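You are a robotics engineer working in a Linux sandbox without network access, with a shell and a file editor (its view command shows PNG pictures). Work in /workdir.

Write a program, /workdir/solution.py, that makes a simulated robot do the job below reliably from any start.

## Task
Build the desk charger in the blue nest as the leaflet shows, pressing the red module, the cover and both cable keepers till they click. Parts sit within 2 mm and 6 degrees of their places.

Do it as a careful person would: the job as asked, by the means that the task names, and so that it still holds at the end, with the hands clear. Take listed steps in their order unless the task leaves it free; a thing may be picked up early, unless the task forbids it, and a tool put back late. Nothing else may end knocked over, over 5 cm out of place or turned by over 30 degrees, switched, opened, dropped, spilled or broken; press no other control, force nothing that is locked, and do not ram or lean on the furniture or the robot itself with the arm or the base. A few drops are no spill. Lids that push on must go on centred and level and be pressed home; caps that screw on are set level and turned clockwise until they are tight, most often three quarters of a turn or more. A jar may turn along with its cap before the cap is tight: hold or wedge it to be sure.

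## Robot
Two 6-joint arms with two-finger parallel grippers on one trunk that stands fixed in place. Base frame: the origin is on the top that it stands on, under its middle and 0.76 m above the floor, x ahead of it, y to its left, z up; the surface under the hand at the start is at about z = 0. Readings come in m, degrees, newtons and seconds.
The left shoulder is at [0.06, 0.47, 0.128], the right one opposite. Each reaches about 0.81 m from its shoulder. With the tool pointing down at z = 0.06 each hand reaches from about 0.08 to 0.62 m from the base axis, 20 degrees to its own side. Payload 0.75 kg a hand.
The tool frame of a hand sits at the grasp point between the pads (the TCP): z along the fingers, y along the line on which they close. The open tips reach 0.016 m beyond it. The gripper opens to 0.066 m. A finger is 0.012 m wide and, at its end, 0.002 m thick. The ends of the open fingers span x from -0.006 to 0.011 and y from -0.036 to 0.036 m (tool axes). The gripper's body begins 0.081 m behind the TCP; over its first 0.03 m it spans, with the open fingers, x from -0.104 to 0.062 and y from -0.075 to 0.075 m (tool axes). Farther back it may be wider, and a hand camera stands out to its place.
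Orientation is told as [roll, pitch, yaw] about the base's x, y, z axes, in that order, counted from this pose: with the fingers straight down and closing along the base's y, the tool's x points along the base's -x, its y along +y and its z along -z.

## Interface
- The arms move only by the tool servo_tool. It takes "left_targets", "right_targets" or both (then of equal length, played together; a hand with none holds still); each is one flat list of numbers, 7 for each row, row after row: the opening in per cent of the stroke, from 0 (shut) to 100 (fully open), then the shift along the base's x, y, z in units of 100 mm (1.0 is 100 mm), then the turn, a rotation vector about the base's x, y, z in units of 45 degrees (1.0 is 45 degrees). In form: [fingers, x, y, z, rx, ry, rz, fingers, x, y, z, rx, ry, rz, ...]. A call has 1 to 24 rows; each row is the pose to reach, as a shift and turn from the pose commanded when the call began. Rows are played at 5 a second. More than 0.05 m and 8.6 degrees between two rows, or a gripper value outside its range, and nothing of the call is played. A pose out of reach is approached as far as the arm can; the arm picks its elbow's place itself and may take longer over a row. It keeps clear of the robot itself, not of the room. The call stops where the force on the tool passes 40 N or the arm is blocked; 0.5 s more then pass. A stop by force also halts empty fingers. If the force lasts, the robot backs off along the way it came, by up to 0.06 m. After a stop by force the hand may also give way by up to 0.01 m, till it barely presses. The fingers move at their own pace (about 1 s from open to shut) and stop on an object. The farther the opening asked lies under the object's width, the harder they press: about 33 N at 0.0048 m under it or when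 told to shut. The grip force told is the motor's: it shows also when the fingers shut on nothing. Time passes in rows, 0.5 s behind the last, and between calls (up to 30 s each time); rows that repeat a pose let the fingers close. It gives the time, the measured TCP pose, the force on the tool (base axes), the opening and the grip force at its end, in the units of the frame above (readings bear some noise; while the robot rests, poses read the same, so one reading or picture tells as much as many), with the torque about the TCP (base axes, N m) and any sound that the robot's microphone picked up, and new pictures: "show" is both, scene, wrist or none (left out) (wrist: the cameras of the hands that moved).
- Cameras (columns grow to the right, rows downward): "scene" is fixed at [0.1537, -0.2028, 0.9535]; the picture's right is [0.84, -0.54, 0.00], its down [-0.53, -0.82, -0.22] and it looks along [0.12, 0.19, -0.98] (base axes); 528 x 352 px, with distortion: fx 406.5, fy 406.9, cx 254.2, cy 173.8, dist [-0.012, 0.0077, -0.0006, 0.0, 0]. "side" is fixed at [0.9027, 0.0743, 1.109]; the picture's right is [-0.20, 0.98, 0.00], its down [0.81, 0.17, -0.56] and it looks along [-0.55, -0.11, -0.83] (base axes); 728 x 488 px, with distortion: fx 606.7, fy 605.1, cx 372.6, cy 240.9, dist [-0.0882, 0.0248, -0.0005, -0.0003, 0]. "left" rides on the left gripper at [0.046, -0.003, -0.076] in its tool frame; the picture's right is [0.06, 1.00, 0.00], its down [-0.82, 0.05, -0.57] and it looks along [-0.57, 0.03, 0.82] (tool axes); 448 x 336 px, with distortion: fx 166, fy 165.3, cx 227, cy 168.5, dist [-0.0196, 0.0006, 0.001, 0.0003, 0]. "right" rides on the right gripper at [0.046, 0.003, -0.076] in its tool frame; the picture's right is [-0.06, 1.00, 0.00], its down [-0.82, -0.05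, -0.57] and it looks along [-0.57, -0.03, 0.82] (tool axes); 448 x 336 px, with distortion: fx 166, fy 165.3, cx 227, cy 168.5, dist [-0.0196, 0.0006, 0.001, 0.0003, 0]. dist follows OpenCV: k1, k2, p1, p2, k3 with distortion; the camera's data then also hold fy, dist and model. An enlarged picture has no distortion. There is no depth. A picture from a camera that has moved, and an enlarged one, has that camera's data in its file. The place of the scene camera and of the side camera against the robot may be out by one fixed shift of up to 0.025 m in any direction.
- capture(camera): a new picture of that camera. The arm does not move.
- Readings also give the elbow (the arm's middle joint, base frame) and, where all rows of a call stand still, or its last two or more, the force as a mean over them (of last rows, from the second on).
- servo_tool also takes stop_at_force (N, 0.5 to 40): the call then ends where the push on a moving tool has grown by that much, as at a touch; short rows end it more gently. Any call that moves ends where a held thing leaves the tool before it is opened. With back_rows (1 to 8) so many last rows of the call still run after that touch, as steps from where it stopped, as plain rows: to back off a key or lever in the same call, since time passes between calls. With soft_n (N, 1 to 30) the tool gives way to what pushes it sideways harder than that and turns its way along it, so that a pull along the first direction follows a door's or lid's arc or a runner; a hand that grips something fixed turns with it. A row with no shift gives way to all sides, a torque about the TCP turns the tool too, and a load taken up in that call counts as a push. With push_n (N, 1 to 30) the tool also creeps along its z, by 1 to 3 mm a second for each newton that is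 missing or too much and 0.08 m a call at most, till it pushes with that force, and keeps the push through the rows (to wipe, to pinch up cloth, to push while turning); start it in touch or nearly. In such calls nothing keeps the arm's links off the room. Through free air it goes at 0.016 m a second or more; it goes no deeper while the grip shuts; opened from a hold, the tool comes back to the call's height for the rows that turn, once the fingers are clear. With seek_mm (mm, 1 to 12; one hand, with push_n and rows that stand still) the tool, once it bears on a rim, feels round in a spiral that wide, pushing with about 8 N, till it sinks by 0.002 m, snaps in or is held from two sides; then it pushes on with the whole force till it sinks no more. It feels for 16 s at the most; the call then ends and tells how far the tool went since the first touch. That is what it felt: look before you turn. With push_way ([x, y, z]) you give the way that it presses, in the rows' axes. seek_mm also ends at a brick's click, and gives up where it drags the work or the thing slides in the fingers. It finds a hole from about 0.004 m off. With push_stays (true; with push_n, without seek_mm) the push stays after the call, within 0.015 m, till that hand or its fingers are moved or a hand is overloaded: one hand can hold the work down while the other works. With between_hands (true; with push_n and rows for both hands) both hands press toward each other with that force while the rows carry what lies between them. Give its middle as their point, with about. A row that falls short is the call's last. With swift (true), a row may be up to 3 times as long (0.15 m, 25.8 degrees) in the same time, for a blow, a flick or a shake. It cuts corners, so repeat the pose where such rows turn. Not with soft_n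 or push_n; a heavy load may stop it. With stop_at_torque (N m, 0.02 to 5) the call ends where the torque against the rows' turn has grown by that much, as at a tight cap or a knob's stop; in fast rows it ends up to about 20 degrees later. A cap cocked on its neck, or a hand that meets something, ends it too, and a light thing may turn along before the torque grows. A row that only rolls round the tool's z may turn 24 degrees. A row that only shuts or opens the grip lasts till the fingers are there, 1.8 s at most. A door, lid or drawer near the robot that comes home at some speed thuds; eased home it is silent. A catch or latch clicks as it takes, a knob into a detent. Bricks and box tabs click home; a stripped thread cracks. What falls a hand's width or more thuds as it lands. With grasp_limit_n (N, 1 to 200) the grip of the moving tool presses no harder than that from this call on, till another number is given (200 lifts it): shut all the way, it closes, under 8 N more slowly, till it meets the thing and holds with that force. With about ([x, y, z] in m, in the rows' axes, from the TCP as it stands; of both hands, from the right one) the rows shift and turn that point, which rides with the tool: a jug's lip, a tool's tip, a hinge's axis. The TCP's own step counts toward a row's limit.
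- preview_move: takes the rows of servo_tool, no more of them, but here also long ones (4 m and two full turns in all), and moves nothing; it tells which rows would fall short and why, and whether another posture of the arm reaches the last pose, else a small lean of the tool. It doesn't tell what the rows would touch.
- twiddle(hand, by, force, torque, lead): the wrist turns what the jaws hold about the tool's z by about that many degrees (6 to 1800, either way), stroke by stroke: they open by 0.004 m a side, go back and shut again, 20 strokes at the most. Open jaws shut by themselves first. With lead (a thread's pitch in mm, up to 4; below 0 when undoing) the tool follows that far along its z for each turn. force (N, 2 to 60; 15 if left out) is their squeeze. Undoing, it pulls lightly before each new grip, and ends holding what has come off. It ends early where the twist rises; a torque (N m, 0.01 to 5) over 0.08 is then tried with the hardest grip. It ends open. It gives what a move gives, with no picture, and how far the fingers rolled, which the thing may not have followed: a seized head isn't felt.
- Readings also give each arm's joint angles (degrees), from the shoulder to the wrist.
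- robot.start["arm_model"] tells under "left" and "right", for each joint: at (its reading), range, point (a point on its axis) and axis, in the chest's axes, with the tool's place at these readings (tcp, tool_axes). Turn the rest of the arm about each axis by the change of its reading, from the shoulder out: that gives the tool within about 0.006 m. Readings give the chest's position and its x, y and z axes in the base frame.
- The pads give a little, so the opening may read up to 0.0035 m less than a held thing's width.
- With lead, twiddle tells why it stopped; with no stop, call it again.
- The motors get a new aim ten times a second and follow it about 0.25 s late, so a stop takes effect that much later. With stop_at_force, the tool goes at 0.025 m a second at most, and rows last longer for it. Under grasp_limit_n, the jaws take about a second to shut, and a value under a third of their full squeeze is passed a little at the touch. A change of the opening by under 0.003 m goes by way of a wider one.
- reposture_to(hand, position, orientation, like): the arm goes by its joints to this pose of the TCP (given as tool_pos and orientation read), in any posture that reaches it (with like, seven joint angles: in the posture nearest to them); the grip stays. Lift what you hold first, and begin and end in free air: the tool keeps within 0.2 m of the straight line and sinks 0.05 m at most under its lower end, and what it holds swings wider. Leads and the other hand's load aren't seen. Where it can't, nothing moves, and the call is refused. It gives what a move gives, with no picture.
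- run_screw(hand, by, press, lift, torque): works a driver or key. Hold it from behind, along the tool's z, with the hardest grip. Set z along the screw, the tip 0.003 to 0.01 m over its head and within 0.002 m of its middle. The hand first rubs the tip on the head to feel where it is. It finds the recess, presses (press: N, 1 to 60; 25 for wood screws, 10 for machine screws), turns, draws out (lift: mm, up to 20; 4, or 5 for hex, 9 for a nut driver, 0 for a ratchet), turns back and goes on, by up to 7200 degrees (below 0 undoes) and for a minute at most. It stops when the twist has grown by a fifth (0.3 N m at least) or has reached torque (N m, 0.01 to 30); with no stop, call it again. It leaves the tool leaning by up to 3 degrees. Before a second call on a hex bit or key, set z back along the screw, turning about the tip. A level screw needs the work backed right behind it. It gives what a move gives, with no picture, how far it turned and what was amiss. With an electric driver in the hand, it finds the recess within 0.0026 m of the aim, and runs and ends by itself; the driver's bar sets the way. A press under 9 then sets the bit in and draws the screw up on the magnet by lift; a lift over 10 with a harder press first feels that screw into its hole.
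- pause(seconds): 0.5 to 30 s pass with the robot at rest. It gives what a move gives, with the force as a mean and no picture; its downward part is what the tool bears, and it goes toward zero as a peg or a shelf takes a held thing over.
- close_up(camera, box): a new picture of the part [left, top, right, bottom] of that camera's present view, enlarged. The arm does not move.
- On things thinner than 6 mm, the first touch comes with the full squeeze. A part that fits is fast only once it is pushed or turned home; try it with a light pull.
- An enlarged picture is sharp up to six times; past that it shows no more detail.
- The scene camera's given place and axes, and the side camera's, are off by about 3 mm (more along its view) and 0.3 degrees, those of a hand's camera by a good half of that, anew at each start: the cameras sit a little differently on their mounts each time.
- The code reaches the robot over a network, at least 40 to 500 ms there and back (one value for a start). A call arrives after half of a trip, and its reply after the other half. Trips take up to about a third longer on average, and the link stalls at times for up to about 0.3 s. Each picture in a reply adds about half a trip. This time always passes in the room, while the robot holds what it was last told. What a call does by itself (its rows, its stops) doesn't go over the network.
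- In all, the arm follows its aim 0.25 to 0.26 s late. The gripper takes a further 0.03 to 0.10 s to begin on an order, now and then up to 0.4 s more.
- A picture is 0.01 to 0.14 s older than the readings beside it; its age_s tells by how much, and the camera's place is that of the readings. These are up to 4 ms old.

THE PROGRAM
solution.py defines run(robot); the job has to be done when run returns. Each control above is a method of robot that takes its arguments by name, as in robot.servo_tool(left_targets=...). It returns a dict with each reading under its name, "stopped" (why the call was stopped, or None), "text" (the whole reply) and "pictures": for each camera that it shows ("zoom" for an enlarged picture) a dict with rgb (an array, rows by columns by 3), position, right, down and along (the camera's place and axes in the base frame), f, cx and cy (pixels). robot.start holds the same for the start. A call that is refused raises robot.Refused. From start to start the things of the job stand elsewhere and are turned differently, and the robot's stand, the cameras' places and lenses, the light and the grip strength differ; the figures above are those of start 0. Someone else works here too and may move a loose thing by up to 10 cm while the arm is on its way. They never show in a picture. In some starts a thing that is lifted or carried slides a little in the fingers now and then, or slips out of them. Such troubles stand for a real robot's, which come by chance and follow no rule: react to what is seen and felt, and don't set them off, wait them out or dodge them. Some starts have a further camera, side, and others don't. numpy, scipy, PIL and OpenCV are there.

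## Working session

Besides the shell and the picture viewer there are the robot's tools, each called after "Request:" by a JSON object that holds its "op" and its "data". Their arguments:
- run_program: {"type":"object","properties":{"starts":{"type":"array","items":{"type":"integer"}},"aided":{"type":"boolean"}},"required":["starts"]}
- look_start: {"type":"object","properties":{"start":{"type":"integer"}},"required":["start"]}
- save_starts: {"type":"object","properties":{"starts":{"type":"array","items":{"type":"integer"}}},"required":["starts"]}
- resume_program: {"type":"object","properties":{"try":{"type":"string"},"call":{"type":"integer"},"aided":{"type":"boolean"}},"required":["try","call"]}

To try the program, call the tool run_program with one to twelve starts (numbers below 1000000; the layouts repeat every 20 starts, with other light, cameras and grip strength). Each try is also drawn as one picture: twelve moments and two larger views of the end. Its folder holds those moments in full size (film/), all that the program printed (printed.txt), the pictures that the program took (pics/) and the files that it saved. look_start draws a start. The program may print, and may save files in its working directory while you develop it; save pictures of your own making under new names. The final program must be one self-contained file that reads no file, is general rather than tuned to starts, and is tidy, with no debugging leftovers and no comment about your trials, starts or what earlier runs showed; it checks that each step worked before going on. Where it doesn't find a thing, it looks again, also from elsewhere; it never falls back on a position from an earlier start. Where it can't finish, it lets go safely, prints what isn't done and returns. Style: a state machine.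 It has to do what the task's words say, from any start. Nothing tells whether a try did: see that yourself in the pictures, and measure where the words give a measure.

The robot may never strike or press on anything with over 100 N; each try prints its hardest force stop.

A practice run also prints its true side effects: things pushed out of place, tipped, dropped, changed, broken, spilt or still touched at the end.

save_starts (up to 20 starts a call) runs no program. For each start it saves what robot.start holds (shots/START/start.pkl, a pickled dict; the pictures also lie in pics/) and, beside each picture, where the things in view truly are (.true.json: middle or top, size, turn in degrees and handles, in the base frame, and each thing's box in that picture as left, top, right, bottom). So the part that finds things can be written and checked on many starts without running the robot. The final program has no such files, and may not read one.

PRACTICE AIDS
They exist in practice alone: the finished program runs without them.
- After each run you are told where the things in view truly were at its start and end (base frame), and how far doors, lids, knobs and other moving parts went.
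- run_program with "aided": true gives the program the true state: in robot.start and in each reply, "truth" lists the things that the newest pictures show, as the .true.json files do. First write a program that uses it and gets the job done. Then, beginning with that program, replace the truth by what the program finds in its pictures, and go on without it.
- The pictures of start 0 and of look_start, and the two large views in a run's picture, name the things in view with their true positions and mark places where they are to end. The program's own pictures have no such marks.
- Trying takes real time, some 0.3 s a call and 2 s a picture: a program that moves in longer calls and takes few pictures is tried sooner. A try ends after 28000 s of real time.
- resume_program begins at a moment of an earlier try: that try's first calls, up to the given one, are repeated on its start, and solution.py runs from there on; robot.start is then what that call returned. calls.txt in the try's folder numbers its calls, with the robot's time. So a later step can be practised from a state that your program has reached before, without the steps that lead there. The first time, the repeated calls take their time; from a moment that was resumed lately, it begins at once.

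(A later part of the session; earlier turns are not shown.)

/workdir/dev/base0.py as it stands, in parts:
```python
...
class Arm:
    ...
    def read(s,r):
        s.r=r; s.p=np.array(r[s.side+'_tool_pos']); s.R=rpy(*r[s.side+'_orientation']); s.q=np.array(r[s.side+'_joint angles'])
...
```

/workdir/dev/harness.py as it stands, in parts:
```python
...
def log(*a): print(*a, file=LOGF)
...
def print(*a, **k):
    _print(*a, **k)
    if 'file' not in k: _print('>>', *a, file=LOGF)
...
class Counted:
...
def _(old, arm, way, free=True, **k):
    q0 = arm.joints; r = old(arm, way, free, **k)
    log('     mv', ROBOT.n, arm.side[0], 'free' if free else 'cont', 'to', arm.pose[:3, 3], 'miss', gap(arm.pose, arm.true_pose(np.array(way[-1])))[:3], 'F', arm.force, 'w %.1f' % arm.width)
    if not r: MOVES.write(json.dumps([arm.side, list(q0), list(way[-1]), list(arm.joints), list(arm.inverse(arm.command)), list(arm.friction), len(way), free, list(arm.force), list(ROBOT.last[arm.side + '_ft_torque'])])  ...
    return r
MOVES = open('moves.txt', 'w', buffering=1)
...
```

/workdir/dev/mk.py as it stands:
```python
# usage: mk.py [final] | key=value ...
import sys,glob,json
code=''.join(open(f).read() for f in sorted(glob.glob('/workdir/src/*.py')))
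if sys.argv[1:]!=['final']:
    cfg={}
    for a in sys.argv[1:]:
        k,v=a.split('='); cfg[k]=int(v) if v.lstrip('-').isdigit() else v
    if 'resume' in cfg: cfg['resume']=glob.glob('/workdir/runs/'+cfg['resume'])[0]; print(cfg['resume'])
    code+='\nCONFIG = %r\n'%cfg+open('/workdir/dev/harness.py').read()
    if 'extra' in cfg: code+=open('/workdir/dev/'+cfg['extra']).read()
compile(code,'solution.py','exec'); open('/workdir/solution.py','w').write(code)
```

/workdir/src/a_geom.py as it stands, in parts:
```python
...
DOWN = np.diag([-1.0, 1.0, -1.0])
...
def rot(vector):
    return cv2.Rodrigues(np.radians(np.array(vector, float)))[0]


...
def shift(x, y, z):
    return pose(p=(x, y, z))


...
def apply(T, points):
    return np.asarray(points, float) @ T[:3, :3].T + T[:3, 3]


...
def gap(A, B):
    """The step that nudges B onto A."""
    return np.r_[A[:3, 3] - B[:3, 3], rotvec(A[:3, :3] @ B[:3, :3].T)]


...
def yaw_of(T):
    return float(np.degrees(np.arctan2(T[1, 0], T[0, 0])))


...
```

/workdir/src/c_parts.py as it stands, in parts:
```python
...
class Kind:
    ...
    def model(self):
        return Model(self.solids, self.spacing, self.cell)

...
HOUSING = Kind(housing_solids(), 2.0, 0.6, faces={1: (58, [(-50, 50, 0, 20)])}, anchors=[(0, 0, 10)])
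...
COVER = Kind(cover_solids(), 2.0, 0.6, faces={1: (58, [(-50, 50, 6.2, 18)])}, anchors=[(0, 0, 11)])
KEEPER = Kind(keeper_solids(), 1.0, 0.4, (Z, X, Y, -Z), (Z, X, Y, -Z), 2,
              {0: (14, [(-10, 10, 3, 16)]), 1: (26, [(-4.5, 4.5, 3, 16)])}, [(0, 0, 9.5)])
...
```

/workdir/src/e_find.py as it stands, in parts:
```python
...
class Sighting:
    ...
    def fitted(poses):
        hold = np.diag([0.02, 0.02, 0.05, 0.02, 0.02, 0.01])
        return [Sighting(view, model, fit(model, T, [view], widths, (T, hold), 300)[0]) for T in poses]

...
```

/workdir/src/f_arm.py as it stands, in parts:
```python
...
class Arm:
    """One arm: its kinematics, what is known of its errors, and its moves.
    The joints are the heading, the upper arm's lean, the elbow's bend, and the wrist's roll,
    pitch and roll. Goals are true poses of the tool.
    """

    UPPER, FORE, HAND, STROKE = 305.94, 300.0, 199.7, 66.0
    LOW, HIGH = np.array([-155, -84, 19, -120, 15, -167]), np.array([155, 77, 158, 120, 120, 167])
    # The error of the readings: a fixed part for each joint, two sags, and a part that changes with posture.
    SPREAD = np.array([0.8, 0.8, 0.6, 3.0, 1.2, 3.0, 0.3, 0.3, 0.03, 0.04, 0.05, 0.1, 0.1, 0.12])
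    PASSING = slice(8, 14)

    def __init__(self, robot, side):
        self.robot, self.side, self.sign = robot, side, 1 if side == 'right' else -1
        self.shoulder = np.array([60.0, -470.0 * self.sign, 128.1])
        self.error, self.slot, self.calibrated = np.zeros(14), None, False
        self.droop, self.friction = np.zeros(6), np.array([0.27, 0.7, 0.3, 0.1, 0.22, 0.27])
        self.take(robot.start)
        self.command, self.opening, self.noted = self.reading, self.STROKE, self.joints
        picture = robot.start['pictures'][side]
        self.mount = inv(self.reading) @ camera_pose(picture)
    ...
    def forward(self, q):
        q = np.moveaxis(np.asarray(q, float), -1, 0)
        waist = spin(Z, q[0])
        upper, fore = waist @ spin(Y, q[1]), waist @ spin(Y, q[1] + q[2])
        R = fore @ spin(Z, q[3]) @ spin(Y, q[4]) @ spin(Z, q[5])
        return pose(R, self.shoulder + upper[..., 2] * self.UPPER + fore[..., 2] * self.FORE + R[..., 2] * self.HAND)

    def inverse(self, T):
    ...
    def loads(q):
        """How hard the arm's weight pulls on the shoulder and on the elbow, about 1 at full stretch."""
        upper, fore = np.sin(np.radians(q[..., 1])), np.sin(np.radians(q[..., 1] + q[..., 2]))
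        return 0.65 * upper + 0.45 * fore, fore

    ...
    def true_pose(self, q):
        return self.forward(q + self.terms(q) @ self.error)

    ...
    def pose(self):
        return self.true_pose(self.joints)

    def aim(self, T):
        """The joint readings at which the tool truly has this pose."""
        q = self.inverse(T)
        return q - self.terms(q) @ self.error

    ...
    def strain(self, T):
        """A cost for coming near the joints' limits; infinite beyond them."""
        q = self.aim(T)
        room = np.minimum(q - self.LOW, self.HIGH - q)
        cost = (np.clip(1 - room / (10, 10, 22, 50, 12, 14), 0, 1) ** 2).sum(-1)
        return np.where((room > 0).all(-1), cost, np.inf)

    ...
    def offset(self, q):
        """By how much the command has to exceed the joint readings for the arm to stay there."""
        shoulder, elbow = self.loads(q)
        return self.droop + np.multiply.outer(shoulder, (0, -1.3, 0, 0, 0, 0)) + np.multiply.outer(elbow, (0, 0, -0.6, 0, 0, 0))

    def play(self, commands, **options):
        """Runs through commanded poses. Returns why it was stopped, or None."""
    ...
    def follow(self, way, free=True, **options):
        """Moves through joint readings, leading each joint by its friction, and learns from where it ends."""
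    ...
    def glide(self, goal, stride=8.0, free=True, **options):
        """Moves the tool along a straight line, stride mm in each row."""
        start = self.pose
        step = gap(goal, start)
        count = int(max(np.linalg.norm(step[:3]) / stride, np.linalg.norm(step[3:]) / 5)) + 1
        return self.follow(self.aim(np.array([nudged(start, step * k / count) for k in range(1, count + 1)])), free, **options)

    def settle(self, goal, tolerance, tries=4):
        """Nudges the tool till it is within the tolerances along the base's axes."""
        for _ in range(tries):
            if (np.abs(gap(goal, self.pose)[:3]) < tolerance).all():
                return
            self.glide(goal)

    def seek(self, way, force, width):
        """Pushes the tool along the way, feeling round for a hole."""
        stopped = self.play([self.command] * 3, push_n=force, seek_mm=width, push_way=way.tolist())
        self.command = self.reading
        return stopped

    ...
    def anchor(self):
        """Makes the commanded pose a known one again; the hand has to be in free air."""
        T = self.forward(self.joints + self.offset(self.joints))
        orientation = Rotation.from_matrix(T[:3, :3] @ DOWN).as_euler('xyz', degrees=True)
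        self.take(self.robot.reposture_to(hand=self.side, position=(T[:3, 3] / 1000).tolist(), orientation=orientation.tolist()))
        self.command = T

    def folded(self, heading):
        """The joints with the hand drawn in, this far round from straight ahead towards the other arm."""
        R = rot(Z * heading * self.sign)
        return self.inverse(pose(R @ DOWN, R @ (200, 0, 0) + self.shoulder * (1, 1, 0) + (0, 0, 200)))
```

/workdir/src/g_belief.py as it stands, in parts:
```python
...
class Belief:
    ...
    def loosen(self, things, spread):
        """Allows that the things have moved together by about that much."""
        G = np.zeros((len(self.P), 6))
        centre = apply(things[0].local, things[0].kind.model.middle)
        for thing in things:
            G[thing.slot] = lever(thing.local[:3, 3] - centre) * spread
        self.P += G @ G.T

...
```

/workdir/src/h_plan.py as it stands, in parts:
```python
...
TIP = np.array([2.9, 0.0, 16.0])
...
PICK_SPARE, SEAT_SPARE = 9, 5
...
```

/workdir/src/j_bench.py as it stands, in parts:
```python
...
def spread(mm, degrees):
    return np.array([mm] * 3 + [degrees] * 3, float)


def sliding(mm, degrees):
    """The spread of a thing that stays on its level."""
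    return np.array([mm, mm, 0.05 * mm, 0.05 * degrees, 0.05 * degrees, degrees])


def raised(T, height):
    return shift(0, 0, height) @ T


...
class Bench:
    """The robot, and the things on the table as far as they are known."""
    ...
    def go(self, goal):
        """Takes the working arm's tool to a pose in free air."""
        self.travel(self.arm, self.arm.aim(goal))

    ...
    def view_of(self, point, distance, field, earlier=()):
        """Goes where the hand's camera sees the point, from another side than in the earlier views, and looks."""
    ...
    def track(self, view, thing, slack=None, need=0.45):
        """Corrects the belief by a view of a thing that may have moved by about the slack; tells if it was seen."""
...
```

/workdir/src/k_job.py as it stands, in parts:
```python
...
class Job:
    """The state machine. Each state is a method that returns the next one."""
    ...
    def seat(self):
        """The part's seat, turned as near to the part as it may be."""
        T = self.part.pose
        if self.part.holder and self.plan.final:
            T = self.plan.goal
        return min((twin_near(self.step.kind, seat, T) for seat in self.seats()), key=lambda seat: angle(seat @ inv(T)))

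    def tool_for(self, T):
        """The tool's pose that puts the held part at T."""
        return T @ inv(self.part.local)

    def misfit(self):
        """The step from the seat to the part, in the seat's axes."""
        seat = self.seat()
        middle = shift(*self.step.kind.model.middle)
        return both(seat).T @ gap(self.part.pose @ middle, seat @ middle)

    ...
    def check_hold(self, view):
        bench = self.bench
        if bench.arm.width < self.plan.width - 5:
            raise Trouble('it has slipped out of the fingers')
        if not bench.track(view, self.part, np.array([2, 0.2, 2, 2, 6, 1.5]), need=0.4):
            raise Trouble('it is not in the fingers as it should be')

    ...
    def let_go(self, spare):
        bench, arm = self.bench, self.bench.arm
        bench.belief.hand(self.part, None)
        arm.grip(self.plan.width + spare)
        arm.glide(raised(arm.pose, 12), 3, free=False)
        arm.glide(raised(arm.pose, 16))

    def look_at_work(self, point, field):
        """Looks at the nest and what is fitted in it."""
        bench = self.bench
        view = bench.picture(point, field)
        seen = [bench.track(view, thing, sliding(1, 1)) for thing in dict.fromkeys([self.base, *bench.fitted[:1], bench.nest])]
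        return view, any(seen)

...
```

View /tmp/m.png

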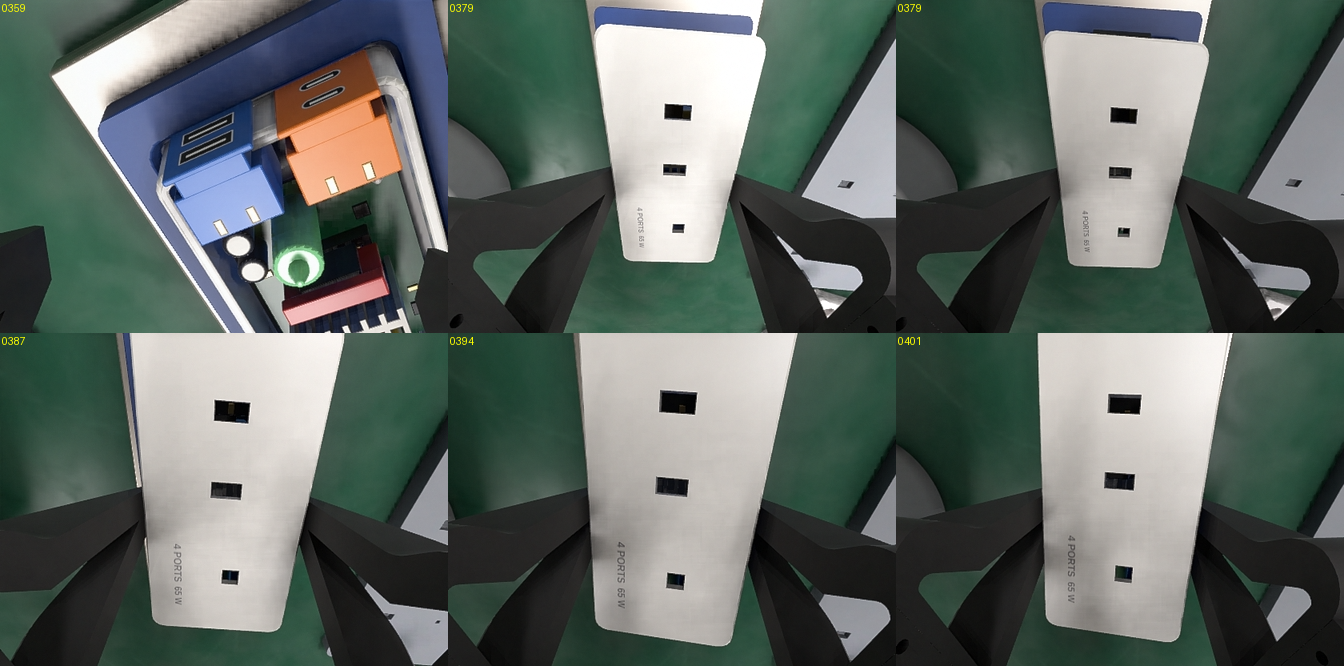

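```bash
cd /workdir; cat > dev/x1.py <<'E'

def run(robot):
    global ROBOT
    ROBOT = Counted(robot)
    b = Bench(ROBOT); rng = np.random.default_rng(0)
    for arm in b.arms: arm.anchor()
    arm = b.arms[1]; o = b.arms[0]
    o.follow([o.joints + (0, -4, 0, 0, 0, 0), o.folded(max(abs(o.joints[0]), 50)), o.folded(150)])
    def jac(arm, js):
        T = arm.pose; p = apply(T, TIP)
        return np.array([(apply(arm.true_pose(arm.joints + 0.01 * np.eye(6)[j]), TIP) - p) * 100 for j in js]).T
    def tip(arm): return apply(arm.pose, TIP)
    def down(arm, mm, n):
        r = -jac(arm, [1])[2, 0]; q = arm.joints.copy()
        want = apply(arm.true_pose(q + (0, mm / r, 0, 0, 0, 0)), TIP)
        arm.follow([q + (0, mm / r * k / n, 0, 0, 0, 0) for k in range(1, n + 1)], free=False)
        return tip(arm) - want
    for name, P, lean in (('near', (190, -60, 110), 0), ('far', (200, 90, 110), 25)):
        h = np.degrees(np.arctan2(P[1] + 470, P[0] - 60)); H = rot(Z * h)
        T0 = pose(H @ rot(Y * -lean) @ DOWN, P)
        arm.follow([arm.aim(raised(T0, 40)), arm.aim(T0)])
        for method in ('all', 'pitch', 'elbow'):
            out = []
            for k in range(9):
                T = shift(*rng.uniform(-2, 2, 3)) @ T0; goal = apply(T, TIP)
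                arm.glide(raised(T, 10), 5); arm.glide(T, 5)
                n = 0
                while n < 7:
                    miss = goal - tip(arm); m = H.T @ miss
                    bad = np.abs(m) > (0.35, 0.35, 1.2)
                    if not bad.any(): break
                    n += 1
                    if method == 'all': arm.glide(T)
                    else:
                        js = [4 if method == 'pitch' else 2, 0, 1]
                        dq = np.zeros(6); dq[js] = np.linalg.solve(jac(arm, js), miss) * bad
                        arm.follow([arm.joints + dq], free=False)
                m = H.T @ (tip(arm) - goal)
                if method == 'all':
                    p = tip(arm); arm.glide(raised(arm.pose, -5), 1, free=False); d = tip(arm) - p + 5 * Z
                else: d = down(arm, 5, 5 if k % 2 else 2)
                out.append(np.r_[n, m, H.T @ d])
            out = np.array(out)
            print(name, method, 'tries', out[:, 0].astype(int), 'rms', np.sqrt((out[:, 1:] ** 2).mean(0)))
            print('    ', out[:, 4].round(1), out[:, 5].round(1))
E
python dev/mk.py extra=x1.py
```

```text
(no output)
```

Request:
{"op": "run_program", "data": {"starts": [3,9], "aided": true}}

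```text
start 3: the program ran to its end; ended at 643 s after 463 calls; force stops 0; side effects: none; picture: runs/018_start3/film.png
truly, at the start (base frame, m): assembly nest middle [0.17, -0.093, 0.011], turned 160.0 degrees; lower housing middle [0.457, -0.01, 0.02], turned -90.0 degrees; main board middle [0.455, -0.25, 0.022], turned -90.0 degrees; mains inlet middle [0.437, 0.086, 0.011], turned -178.0 degrees; blue port block middle [0.384, -0.232, 0.023], turned 130.0 degrees; orange port block middle [0.371, -0.272, 0.023], turned 117.0 degrees; cooling block middle [0.521, 0.049, 0.005], turned -2.0 degrees; light guide middle [0.22, -0.257, 0.016], turned -73.0 degrees; control module middle [0.325, -0.002, 0.018], turned -90.0 degrees; top cover middle [0.457, -0.138, 0.018], turned -90.0 degrees; cable keeper middle [0.512, -0.251, 0.007], turned 164.0 degrees; cable keeper middle [0.262, -0.271, 0.008], turned -48.0 degrees; closing jig middle [0.33, 0.12, 0.021], turned -90.0 degrees; screwed charger board middle [0.475, 0.12, 0.02], turned -80.0 degrees; fitted charger board middle [0.291, 0.234, 0.01], turned -50.0 degrees; charger middle [0.3, 0.242, 0.01], turned -50.0 degrees
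truly, at the end (base frame, m): assembly nest middle [0.17, -0.093, 0.011], turned 160.0 degrees; lower housing middle [0.457, -0.01, 0.02], turned -90.0 degrees; main board middle [0.455, -0.25, 0.022], turned -90.0 degrees; mains inlet middle [0.437, 0.086, 0.011], turned -178.0 degrees; blue port block middle [0.384, -0.232, 0.023], turned 130.0 degrees; orange port block middle [0.371, -0.272, 0.023], turned 117.0 degrees; cooling block middle [0.521, 0.049, 0.005], turned -2.0 degrees; light guide middle [0.22, -0.257, 0.016], turned -73.0 degrees; control module middle [0.325, -0.002, 0.018], turned -90.0 degrees; top cover middle [0.457, -0.138, 0.018], turned -90.0 degrees; cable keeper middle [0.512, -0.251, 0.007], turned 164.0 degrees; cable keeper middle [0.262, -0.271, 0.008], turned -48.0 degrees; closing jig middle [0.33, 0.12, 0.021], turned -90.0 degrees; fitted charger board middle [0.291, 0.234, 0.01], turned -50.0 degrees; charger middle [0.3, 0.242, 0.01], turned -50.0 degrees; fitted charger board middle [0.267, 0.336, 0.01], turned -105.0 degrees
near all tries [4 7 7 1 5 5 2 7 7] rms [0.31 0.58 0.57 0.6  0.36 0.57]
     [-1.1  0.5 -0.2  0.3 -0.8  0.6 -0.3 -0.5  0.6] [-0.5  0.2  0.5  0.3  0.3  0.1  0.1 -0.6 -0.3]
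near pitch tries [6 0 7 0 3 7 7 7 7] rms [0.54 0.36 0.7  0.82 0.28 0.89]
     [-0.6 -0.8 -0.5 -2.   0.   0.3 -0.2 -0.8 -0.1] [-0.2  0.1  0.  -0.  -0.6 -0.2  0.2  0.2 -0.4]
near elbow tries [7 7 2 2 4 5 7 7 7] rms [0.7  0.44 0.62 0.52 0.37 1.29]
     [ 0.2 -0.4 -0.1 -0.  -0.6 -1.   0.1  0.3 -0.9] [ 0.5 -0.6  0.3 -0.1 -0.4  0.3 -0.2  0.5 -0. ]
far all tries [7 7 2 7 2 7 5 2 6] rms [0.3  0.95 0.64 0.65 0.43 1.07]
     [-0.1 -0.5  0.4 -1.   0.3 -0.3 -0.4 -1.2 -0.7] [-0.  -0.5 -0.8 -0.6  0.2 -0.1 -0.2 -0.5  0.4]
far pitch tries [7 7 7 7 6 7 7 5 7] rms [0.46 0.67 1.06 0.49 0.45 1.23]
     [-0.4  0.7  0.4  0.4 -0.5  0.4 -0.8  0.2 -0.3] [-0.1 -0.6 -0.9 -0.6 -0.   0.2  0.  -0.3  0.4]
far elbow tries [3 7 4 7 6 5 7 7 7] rms [1.12 0.48 2.7  0.44 0.43 1.44]
     [ 0.3 -0.  -0.8  0.6  0.2  0.6 -0.3  0.3  0.3] [-0.2  0.1 -0.3  0.5 -0.8  0.6  0.2  0.4 -0. ]

start 9: the program ran to its end; ended at 710 s after 449 calls; force stops 0; side effects: none; picture: runs/018_start9/film.png
truly, at the start (base frame, m): assembly nest middle [0.182, 0.048, 0.011], turned -84.0 degrees; lower housing middle [0.457, 0.19, 0.02], turned -90.0 degrees; main board middle [0.455, -0.05, 0.022], turned -90.0 degrees; mains inlet middle [0.515, -0.073, 0.011], turned -63.0 degrees; blue port block middle [0.34, 0.096, 0.023], turned -159.0 degrees; orange port block middle [0.376, 0.138, 0.023], turned -13.0 degrees; cooling block middle [0.379, -0.042, 0.021], turned -90.0 degrees; light guide middle [0.194, 0.237, 0.016], turned -78.0 degrees; control module middle [0.409, 0.303, 0.003], turned -143.0 degrees; top cover middle [0.457, 0.062, 0.018], turned -90.0 degrees; cable keeper middle [0.237, 0.316, 0.008], turned 63.0 degrees; cable keeper middle [0.343, -0.077, 0.02], turned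 -147.0 degrees; kit tray middle [0.395, 0.078, 0.006], turned -90.0 degrees; closing jig middle [0.33, 0.32, 0.021], turned -90.0 degrees; screwed charger board middle [0.475, 0.32, 0.02], turned -80.0 degrees; feeder side door middle [0.445, -0.359, 0.271], turned to 0.0 degrees (shut 0.0, open 110.0)
truly, at the end (base frame, m): assembly nest middle [0.182, 0.048, 0.011], turned -84.0 degrees; lower housing middle [0.457, 0.19, 0.02], turned -90.0 degrees; main board middle [0.455, -0.05, 0.022], turned -90.0 degrees; mains inlet middle [0.515, -0.073, 0.011], turned -63.0 degrees; blue port block middle [0.34, 0.096, 0.023], turned -159.0 degrees; orange port block middle [0.376, 0.138, 0.023], turned -13.0 degrees; cooling block middle [0.379, -0.042, 0.021], turned -90.0 degrees; light guide middle [0.194, 0.237, 0.016], turned -78.0 degrees; control module middle [0.409, 0.303, 0.003], turned -143.0 degrees; top cover middle [0.457, 0.062, 0.018], turned -90.0 degrees; cable keeper middle [0.237, 0.316, 0.008], turned 63.0 degrees; cable keeper middle [0.343, -0.077, 0.02], turned -147.0 degrees; kit tray middle [0.395, 0.078, 0.006], turned -90.0 degrees; closing jig middle [0.33, 0.32, 0.021], turned -90.0 degrees; screwed charger board middle [0.475, 0.32, 0.02], turned -80.0 degrees; fitted charger board middle [0.291, 0.434, 0.01], turned -50.0 degrees
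truly, parts that move: feeder side door turns from 0 (shut) to 110 (open) degrees: 0 at the start, 0 to 0 on the way, 0 at the end
near all tries [6 4 7 2 7 7 1 1 1] rms [0.91 0.4  0.62 0.67 0.18 0.68]
     [ 0.7  0.4 -0.9  0.   0.8  0.4  1.1  0.2  0.8] [ 0.1  0.2 -0.2  0.2 -0.3 -0.1  0.   0.2  0. ]
near pitch tries [6 4 7 7 7 7 7 2 7] rms [0.43 0.31 0.73 0.73 0.16 0.97]
     [ 0.  -1.1  0.   0.8 -1.  -1.1  0.6 -0.2  0.7] [-0.3  0.  -0.3  0.2 -0.   0.  -0.   0.1  0.2]
near elbow tries [1 4 7 6 7 3 0 7 7] rms [1.22 0.34 0.86 0.92 0.33 0.92]
     [ 1.3 -0.1 -1.2  0.1 -0.7 -0.8 -0.8  0.9 -1.3] [-0.  -0.9 -0.   0.2  0.2 -0.1  0.1  0.2  0.2]
far all tries [4 7 7 4 7 7 2 7 4] rms [0.91 0.16 0.78 1.03 0.34 1.31]
     [-1.2 -0.1  0.8 -1.9  0.5  0.6 -0.2  1.  -1.5] [-0.2  0.2  0.2  0.3 -0.2 -0.5  0.4 -0.3 -0.5]
far pitch tries [1 7 1 7 4 7 3 6 6] rms [0.49 0.23 1.2  0.84 0.29 1.71]
     [-0.  -1.   0.4  1.1 -0.9 -0.9  0.  -0.8 -1.2] [ 0.1 -0.1 -0.6 -0.  -0.3 -0.5  0.1 -0.2  0. ]
far elbow tries [7 7 7 7 2 7 7 7 7] rms [0.82 0.57 1.34 1.23 0.27 1.87]
     [ 0.1 -0.4 -1.9 -1.5 -0.8 -1.2 -1.1 -1.5 -1.5] [-0.3 -0.1  0.1 -0.5  0.2 -0.1  0.4  0.3  0.1]
```

```bash
cd /workdir; cat > /tmp/kp.py <<'E'
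import json,numpy as np,glob,sys
exec(''.join(open(f).read() for f in sorted(glob.glob('/workdir/src/*.py'))))
np.set_printoptions(precision=2,suppress=True,linewidth=200)
class A(Arm):
    def __init__(s,side): s.shoulder=np.array([60.0,-470.0*(1 if side=='right' else -1),128.1])
for pat in sys.argv[1:]:
  for f in sorted(glob.glob('runs/%s/moves.txt'%pat)):
    rows=[json.loads(l) for l in open(f)]
    D,T=[],[]
    for r in rows:
        a=A(r[0]); q=np.array(r[3]); here=a.forward(q)
        J=np.array([gap(U,here) for U in a.forward(q+0.01*np.eye(6))]).T*100
        J[:3]*=180/np.pi/1000
        T.append(J.T@np.r_[r[8],r[9]]); D.append(np.array(r[4])-q)
    D,T=np.array(D),np.array(T)
    out=[]
    for j in range(6):
        c=np.polyfit(D[:,j],T[:,j],1); out.append((c[0],c[1],np.std(T[:,j]-np.polyval(c,D[:,j])),D[:,j].std()))
    print(f); print(np.array(out).T)
E
python /tmp/kp.py '017*' '018*'
```

```text
runs/017_start9/moves.txt
[[-2.87 -4.46 -3.05 -1.95 -1.8  -0.68]
 [-0.25 -4.77 -2.65 -0.2  -0.4  -0.  ]
 [ 0.78  1.03  1.41  0.39  0.95  0.08]
 [ 0.5   0.46  0.25  0.18  0.32  0.12]]
runs/018_start3/moves.txt
[[-0.65 -0.09 -0.98 -0.03 -2.33 -0.01]
 [-0.    0.34 -0.5  -0.   -0.57  0.  ]
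 [ 0.29  0.66  1.58  0.11  0.78  0.05]
 [ 0.09  0.13  0.22  0.14  0.22  0.15]]
runs/018_start9/moves.txt
[[-0.78 -0.16 -2.48 -0.12 -1.91 -0.  ]
 [ 0.06  0.34 -1.02 -0.   -0.39 -0.01]
 [ 0.28  0.75  1.63  0.11  0.88  0.04]
 [ 0.07  0.21  0.22  0.11  0.25  0.13]]
```

```bash
cd /workdir; python - <<'E'
p='src/f_arm.py'; s=open(p).read()
s=s.replace("""    PASSING = slice(8, 14)
""","""    PASSING = slice(8, 14)
    STIFFNESS = np.array([0.75, 4.6, 3.9, 0.4, 1.0, 0.2])  # N m per degree
""")
s=s.replace("""    def seek(self, way, force, width):""","""    def bear_down(self, point, force):
        \"\"\"Pushes straight down at a point of the tool frame; the arm has to be in touch there, or nearly.\"\"\"
        heights = (self.forward(self.joints + np.vstack([np.zeros(6), np.eye(6)])) @ np.r_[point, 1])[:, 2]
        levers = np.degrees(heights[0] - heights[1:]) / 1000
        lead = force * levers / self.STIFFNESS + self.friction * np.clip(levers / 0.05, -1, 1)
        aims = np.linspace(self.inverse(self.command), self.joints + self.offset(self.joints) + lead, 5)[1:]
        return self.play(list(self.forward(aims)) + [self.forward(aims[-1])])

    def seek(self, way, force, width):""")
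open(p,'w').write(s)
E
cat > dev/x2.py <<'E'

STEPS = [STEPS[0]] + STEPS[8:]
for k in (HOUSING, COVER, KEEPER): k.squeeze = 28
def insert(self):
    bench, step, arm = self.bench, self.step, self.bench.arm
    for attempt in range(3):
        hover = self.tool_for(raised(self.seat(), step.sink + 2.5))
        arm.glide(hover, 2, free=attempt == 0)
        arm.settle(hover, (0.5, 0.5, 1.5), 2)
        arm.glide(self.tool_for(raised(self.seat(), step.sink - 4)), 1, free=False)
        if self.misfit()[2] < step.sink - 1.2:
            arm.glide(self.tool_for(raised(self.seat(), -1)), 1.5, free=False)
            self.misfit()
        arm.bear_down(TIP, 3); log('   bear', arm.force)
        self.misfit()
        view, seen = self.look_at_work(self.part.middle, max(0.9 * step.kind.model.size, 45) + 40)
        self.check_hold(view)
        if self.misfit()[2] < (step.sink - 1.2 if step.press else 1.5): break
    self.let_go(SEAT_SPARE)
    return self.press if step.press else self.check
Job.insert = insert
def press(self):
    bench, step, arm, part = self.bench, self.step, self.bench.arm, self.part
    bench.belief.loosen([self.part], spread(0.5, 1.5))
    views = []
    for _ in range(2):
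        views.append(bench.view_of(part.middle, 125 + 0.4 * part.kind.model.size, max(part.kind.model.size, 50) + 25, views))
        seen = bench.track(views[-1], part, spread(1.5, 4))
        for thing in dict.fromkeys([self.base, *bench.fitted[:1], bench.nest]):
            bench.track(views[-1], thing, sliding(1, 1))
    self.misfit()
    arm.opening = 0
    for spot in step.press:
        point = apply(self.part.pose, spot)
        heading = np.degrees(np.arctan2(*(point - arm.shoulder)[1::-1]))
        leans = np.repeat((0, 8, 16, 24), 2)
        R = np.array([rot(Z * heading) @ rot(Y * -lean) @ rot(Z * (yaw_of(self.part.pose) - heading + 90 + 180 * k)) @ DOWN
                      for k, lean in enumerate(leans)])
        tools = pose(R, point - R @ TIP)
        cost = arm.strain(tools) + (leans / 16) ** 2 + np.abs(arm.aim(tools) - arm.joints)[:, 5] / 400
        tool = tools[cost.argmin()]
        bench.go(raised(tool, 15))
        arm.glide(raised(tool, 3), 4)
        arm.settle(raised(tool, 3), (0.6, 0.6, 1.5), 2)
        arm.glide(raised(tool, -2), 1.5, free=False)
        for force in (3, 6, 10, 14, 18, 22, 26, 30):
            stopped = arm.bear_down(TIP, force)
            log('   press', force, 'lean', leans[cost.argmin()], gap(arm.pose, tool).round(1), arm.force, stopped, arm.heard)
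            if stopped: break
            MOVES.write(json.dumps([arm.side, 0, 0, list(arm.joints), list(arm.inverse(arm.command)), 0, 0, 'press', list(arm.force), list(ROBOT.last[arm.side + '_ft_torque'])]) + '\n')
        arm.glide(raised(tool, 8), 3, free=False)
        arm.opening = Arm.STROKE
        arm.glide(raised(tool, 30))
    return self.check
Job.press = press
E
python dev/mk.py aided=1 extra=x2.py
```

```text
(no output)
```

Request:
{"op": "run_program", "data": {"starts": [3,9,1,5], "aided": true}}

```text
start 3: the program ran to its end; ended at 148 s after 86 calls; force stops 0; side effects: none; picture: runs/019_start3/film.png
truly, at the start (base frame, m): assembly nest middle [0.17, -0.093, 0.011], turned 160.0 degrees; lower housing middle [0.457, -0.01, 0.02], turned -90.0 degrees; main board middle [0.455, -0.25, 0.022], turned -90.0 degrees; mains inlet middle [0.437, 0.086, 0.011], turned -178.0 degrees; blue port block middle [0.384, -0.232, 0.023], turned 130.0 degrees; orange port block middle [0.371, -0.272, 0.023], turned 117.0 degrees; cooling block middle [0.521, 0.049, 0.005], turned -2.0 degrees; light guide middle [0.22, -0.257, 0.016], turned -73.0 degrees; control module middle [0.325, -0.002, 0.018], turned -90.0 degrees; top cover middle [0.457, -0.138, 0.018], turned -90.0 degrees; cable keeper middle [0.512, -0.251, 0.007], turned 164.0 degrees; cable keeper middle [0.262, -0.271, 0.008], turned -48.0 degrees; closing jig middle [0.33, 0.12, 0.021], turned -90.0 degrees; screwed charger board middle [0.475, 0.12, 0.02], turned -80.0 degrees; fitted charger board middle [0.291, 0.234, 0.01], turned -50.0 degrees; charger middle [0.3, 0.242, 0.01], turned -50.0 degrees
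truly, at the end (base frame, m): assembly nest middle [0.17, -0.093, 0.011], turned 160.0 degrees; lower housing middle [0.17, -0.093, 0.026], turned -20.0 degrees; main board middle [0.455, -0.25, 0.022], turned -90.0 degrees; mains inlet middle [0.437, 0.086, 0.011], turned -178.0 degrees; blue port block middle [0.384, -0.232, 0.023], turned 130.0 degrees; orange port block middle [0.371, -0.272, 0.023], turned 117.0 degrees; cooling block middle [0.521, 0.049, 0.005], turned -2.0 degrees; light guide middle [0.22, -0.257, 0.016], turned -73.0 degrees; control module middle [0.325, -0.002, 0.018], turned -90.0 degrees; top cover middle [0.174, -0.093, 0.044], turned -20.0 degrees; cable keeper middle [0.512, -0.251, 0.007], turned 164.0 degrees; cable keeper middle [0.262, -0.271, 0.008], turned -48.0 degrees; kit tray middle [0.395, -0.122, 0.006], turned -90.0 degrees; closing jig middle [0.33, 0.12, 0.021], turned -90.0 degrees; fitted charger board middle [0.291, 0.234, 0.01], turned -50.0 degrees; charger middle [0.3, 0.242, 0.01], turned -50.0 degrees
truly, parts that move: tester power button slides from 0 (shut) to 3 (open) mm: -0 at the start, -0 to -0 on the way, -0 at the end; test button slides from 0 (shut) to 3 (open) mm: -0 at the start, -0 to -0 on the way, -0 at the end
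CHECK lower housing True [-0.53  0.71  1.3  -0.29  0.08  0.19]
top cover: the right hand met something on its way
END done 1 calls 86 t=148 real=141 cpu=13

start 9: the program ran to its end; ended at 194 s after 106 calls; force stops 0; side effects: none; picture: runs/019_start9/film.png
truly, at the start (base frame, m): assembly nest middle [0.182, 0.048, 0.011], turned -84.0 degrees; lower housing middle [0.457, 0.19, 0.02], turned -90.0 degrees; main board middle [0.455, -0.05, 0.022], turned -90.0 degrees; mains inlet middle [0.515, -0.073, 0.011], turned -63.0 degrees; blue port block middle [0.34, 0.096, 0.023], turned -159.0 degrees; orange port block middle [0.376, 0.138, 0.023], turned -13.0 degrees; cooling block middle [0.379, -0.042, 0.021], turned -90.0 degrees; light guide middle [0.194, 0.237, 0.016], turned -78.0 degrees; control module middle [0.409, 0.303, 0.003], turned -143.0 degrees; top cover middle [0.457, 0.062, 0.018], turned -90.0 degrees; cable keeper middle [0.237, 0.316, 0.008], turned 63.0 degrees; cable keeper middle [0.343, -0.077, 0.02], turned -147.0 degrees; kit tray middle [0.395, 0.078, 0.006], turned -90.0 degrees; closing jig middle [0.33, 0.32, 0.021], turned -90.0 degrees; screwed charger board middle [0.475, 0.32, 0.02], turned -80.0 degrees; feeder side door middle [0.445, -0.359, 0.271], turned to 0.0 degrees (shut 0.0, open 110.0)
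truly, at the end (base frame, m): assembly nest middle [0.182, 0.048, 0.011], turned -84.0 degrees; lower housing middle [0.182, 0.048, 0.026], turned -84.0 degrees; main board middle [0.455, -0.05, 0.022], turned -90.0 degrees; mains inlet middle [0.515, -0.073, 0.011], turned -63.0 degrees; blue port block middle [0.34, 0.096, 0.023], turned -159.0 degrees; orange port block middle [0.376, 0.138, 0.023], turned -13.0 degrees; cooling block middle [0.379, -0.042, 0.021], turned -90.0 degrees; light guide middle [0.194, 0.237, 0.016], turned -78.0 degrees; control module middle [0.409, 0.303, 0.003], turned -143.0 degrees; top cover middle [0.182, 0.048, 0.042], turned -85.0 degrees; cable keeper middle [0.237, 0.316, 0.008], turned 63.0 degrees; cable keeper middle [0.343, -0.077, 0.02], turned -147.0 degrees; kit tray middle [0.395, 0.078, 0.006], turned -90.0 degrees; closing jig middle [0.33, 0.32, 0.021], turned -90.0 degrees; torn foam tray middle [0.446, -0.194, 0.01], turned -105.0 degrees; fitted charger board middle [0.291, 0.434, 0.01], turned -50.0 degrees
truly, parts that move: feeder side door turns from 0 (shut) to 110 (open) degrees: 0 at the start, 0 to 0 on the way, 0 at the end; direction switch slides from 0 (shut) to 12 (open) mm: 0 at the start, 0 to 0 on the way, 0 at the end
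CHECK lower housing True [ 0.34  0.72  0.18  0.1  -0.25 -0.  ]
CHECK top cover True [ 0.04  0.18  4.08 -0.13  0.86 -0.4 ]
top cover: it does not sit in its place
END done 1 calls 106 t=194 real=188 cpu=14

start 1: the program ran to its end; ended at 217 s after 116 calls; force stops 0; side effects: none; picture: runs/019_start1/film.png
truly, at the start (base frame, m): assembly nest middle [0.226, -0.028, 0.011], turned -85.0 degrees; lower housing middle [0.457, 0.09, 0.02], turned -90.0 degrees; main board middle [0.455, -0.15, 0.022], turned -90.0 degrees; mains inlet middle [0.515, 0.114, 0.011], turned -129.0 degrees; blue port block middle [0.507, -0.143, 0.011], turned 176.0 degrees; orange port block middle [0.206, -0.152, 0.011], turned -100.0 degrees; cooling block middle [0.275, -0.185, 0.005], turned -129.0 degrees; light guide middle [0.19, 0.098, 0.016], turned -177.0 degrees; control module middle [0.261, 0.133, 0.003], turned 7.0 degrees; top cover middle [0.457, -0.038, 0.018], turned -90.0 degrees; cable keeper middle [0.327, 0.021, 0.02], turned 179.0 degrees; cable keeper middle [0.369, -0.129, 0.02], turned -87.0 degrees; closing jig middle [0.33, 0.22, 0.021], turned -90.0 degrees; screwed charger board middle [0.475, 0.22, 0.02], turned -80.0 degrees; kit tray middle [0.395, -0.022, 0.006], turned -90.0 degrees; fitted charger board middle [0.291, 0.334, 0.01], turned -50.0 degrees
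truly, at the end (base frame, m): assembly nest middle [0.226, -0.028, 0.011], turned -85.0 degrees; lower housing middle [0.226, -0.028, 0.026], turned -85.0 degrees; main board middle [0.455, -0.15, 0.022], turned -90.0 degrees; mains inlet middle [0.515, 0.114, 0.011], turned -129.0 degrees; blue port block middle [0.507, -0.143, 0.011], turned 176.0 degrees; orange port block middle [0.206, -0.152, 0.011], turned -100.0 degrees; cooling block middle [0.275, -0.185, 0.005], turned -129.0 degrees; light guide middle [0.19, 0.098, 0.016], turned -177.0 degrees; control module middle [0.261, 0.133, 0.003], turned 7.0 degrees; top cover middle [0.226, -0.028, 0.042], turned -86.0 degrees; cable keeper middle [0.327, 0.021, 0.02], turned 179.0 degrees; cable keeper middle [0.369, -0.129, 0.02], turned -87.0 degrees; kit tray middle [0.395, -0.022, 0.006], turned -90.0 degrees; closing jig middle [0.33, 0.22, 0.021], turned -90.0 degrees; torn foam tray middle [0.446, -0.294, 0.01], turned -105.0 degrees; screwed charger board middle [0.475, 0.22, 0.02], turned -80.0 degrees
truly, parts that move: feeder side door turns from 0 (shut) to 110 (open) degrees: 0 at the start, 0 to 0 on the way, 0 at the end; tester power button slides from 0 (shut) to 3 (open) mm: -0 at the start, -0 to -0 on the way, -0 at the end
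CHECK lower housing True [-0.18  0.17  0.35 -0.17 -0.11  0.05]
CHECK top cover True [-0.86  0.14  3.14  1.16 -1.46 -0.19]
top cover: it does not sit in its place
END done 1 calls 116 t=216 real=204 cpu=16

start 5: the program ran to its end; ended at 261 s after 127 calls; force stops 0; side effects: none; picture: runs/019_start5/film.png
truly, at the start (base frame, m): assembly nest middle [0.188, -0.107, 0.011], turned -112.0 degrees; lower housing middle [0.446, -0.02, 0.022], turned -16.0 degrees; main board middle [0.455, -0.25, 0.022], turned -90.0 degrees; mains inlet middle [0.414, 0.086, 0.011], turned -151.0 degrees; blue port block middle [0.262, -0.266, 0.011], turned 136.0 degrees; orange port block middle [0.521, -0.161, 0.011], turned 145.0 degrees; cooling block middle [0.385, -0.157, 0.017], turned -18.0 degrees; light guide middle [0.22, 0.042, 0.016], turned -46.0 degrees; control module middle [0.27, -0.08, 0.003], turned -12.0 degrees; top cover middle [0.457, -0.138, 0.018], turned -90.0 degrees; cable keeper middle [0.534, 0.102, 0.008], turned 161.0 degrees; cable keeper middle [0.266, -0.375, 0.008], turned 106.0 degrees; closing jig middle [0.33, 0.12, 0.021], turned -90.0 degrees; feeder side door middle [0.445, -0.559, 0.271], turned to 0.0 degrees (shut 0.0, open 110.0); screwed charger board middle [0.475, 0.12, 0.02], turned -80.0 degrees; torn foam tray middle [0.446, -0.394, 0.01], turned -105.0 degrees
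truly, at the end (base frame, m): assembly nest middle [0.188, -0.106, 0.011], turned -112.0 degrees; lower housing middle [0.187, -0.106, 0.026], turned -112.0 degrees; main board middle [0.455, -0.25, 0.022], turned -90.0 degrees; mains inlet middle [0.414, 0.086, 0.011], turned -151.0 degrees; blue port block middle [0.262, -0.266, 0.011], turned 136.0 degrees; orange port block middle [0.521, -0.161, 0.011], turned 145.0 degrees; cooling block middle [0.385, -0.157, 0.017], turned -122.0 degrees; light guide middle [0.22, 0.042, 0.016], turned -46.0 degrees; control module middle [0.27, -0.08, 0.003], turned -12.0 degrees; top cover middle [0.187, -0.106, 0.042], turned -112.0 degrees; cable keeper middle [0.534, 0.102, 0.008], turned 161.0 degrees; cable keeper middle [0.266, -0.375, 0.008], turned 106.0 degrees; kit tray middle [0.395, -0.122, 0.006], turned -90.0 degrees; closing jig middle [0.33, 0.12, 0.021], turned -90.0 degrees; usb test plug middle [0.203, 0.425, 0.004], turned -90.0 degrees; fitted charger board middle [0.291, 0.234, 0.01], turned -50.0 degrees
truly, parts that move: feeder side door turns from 0 (shut) to 110 (open) degrees: 0 at the start, 0 to 0 on the way, 0 at the end; tester power button slides from 0 (shut) to 3 (open) mm: -0 at the start, -0 to -0 on the way, -0 at the end; test button slides from 0 (shut) to 3 (open) mm: -0 at the start, -0 to -0 on the way, -0 at the end
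CHECK lower housing True [-0.67 -0.27  0.24 -0.1  -0.2  -0.04]
CHECK top cover True [ 1.04  0.35  6.47  2.82 -2.43 -0.31]
top cover: it does not sit in its place
END done 1 calls 127 t=260 real=243 cpu=16
```

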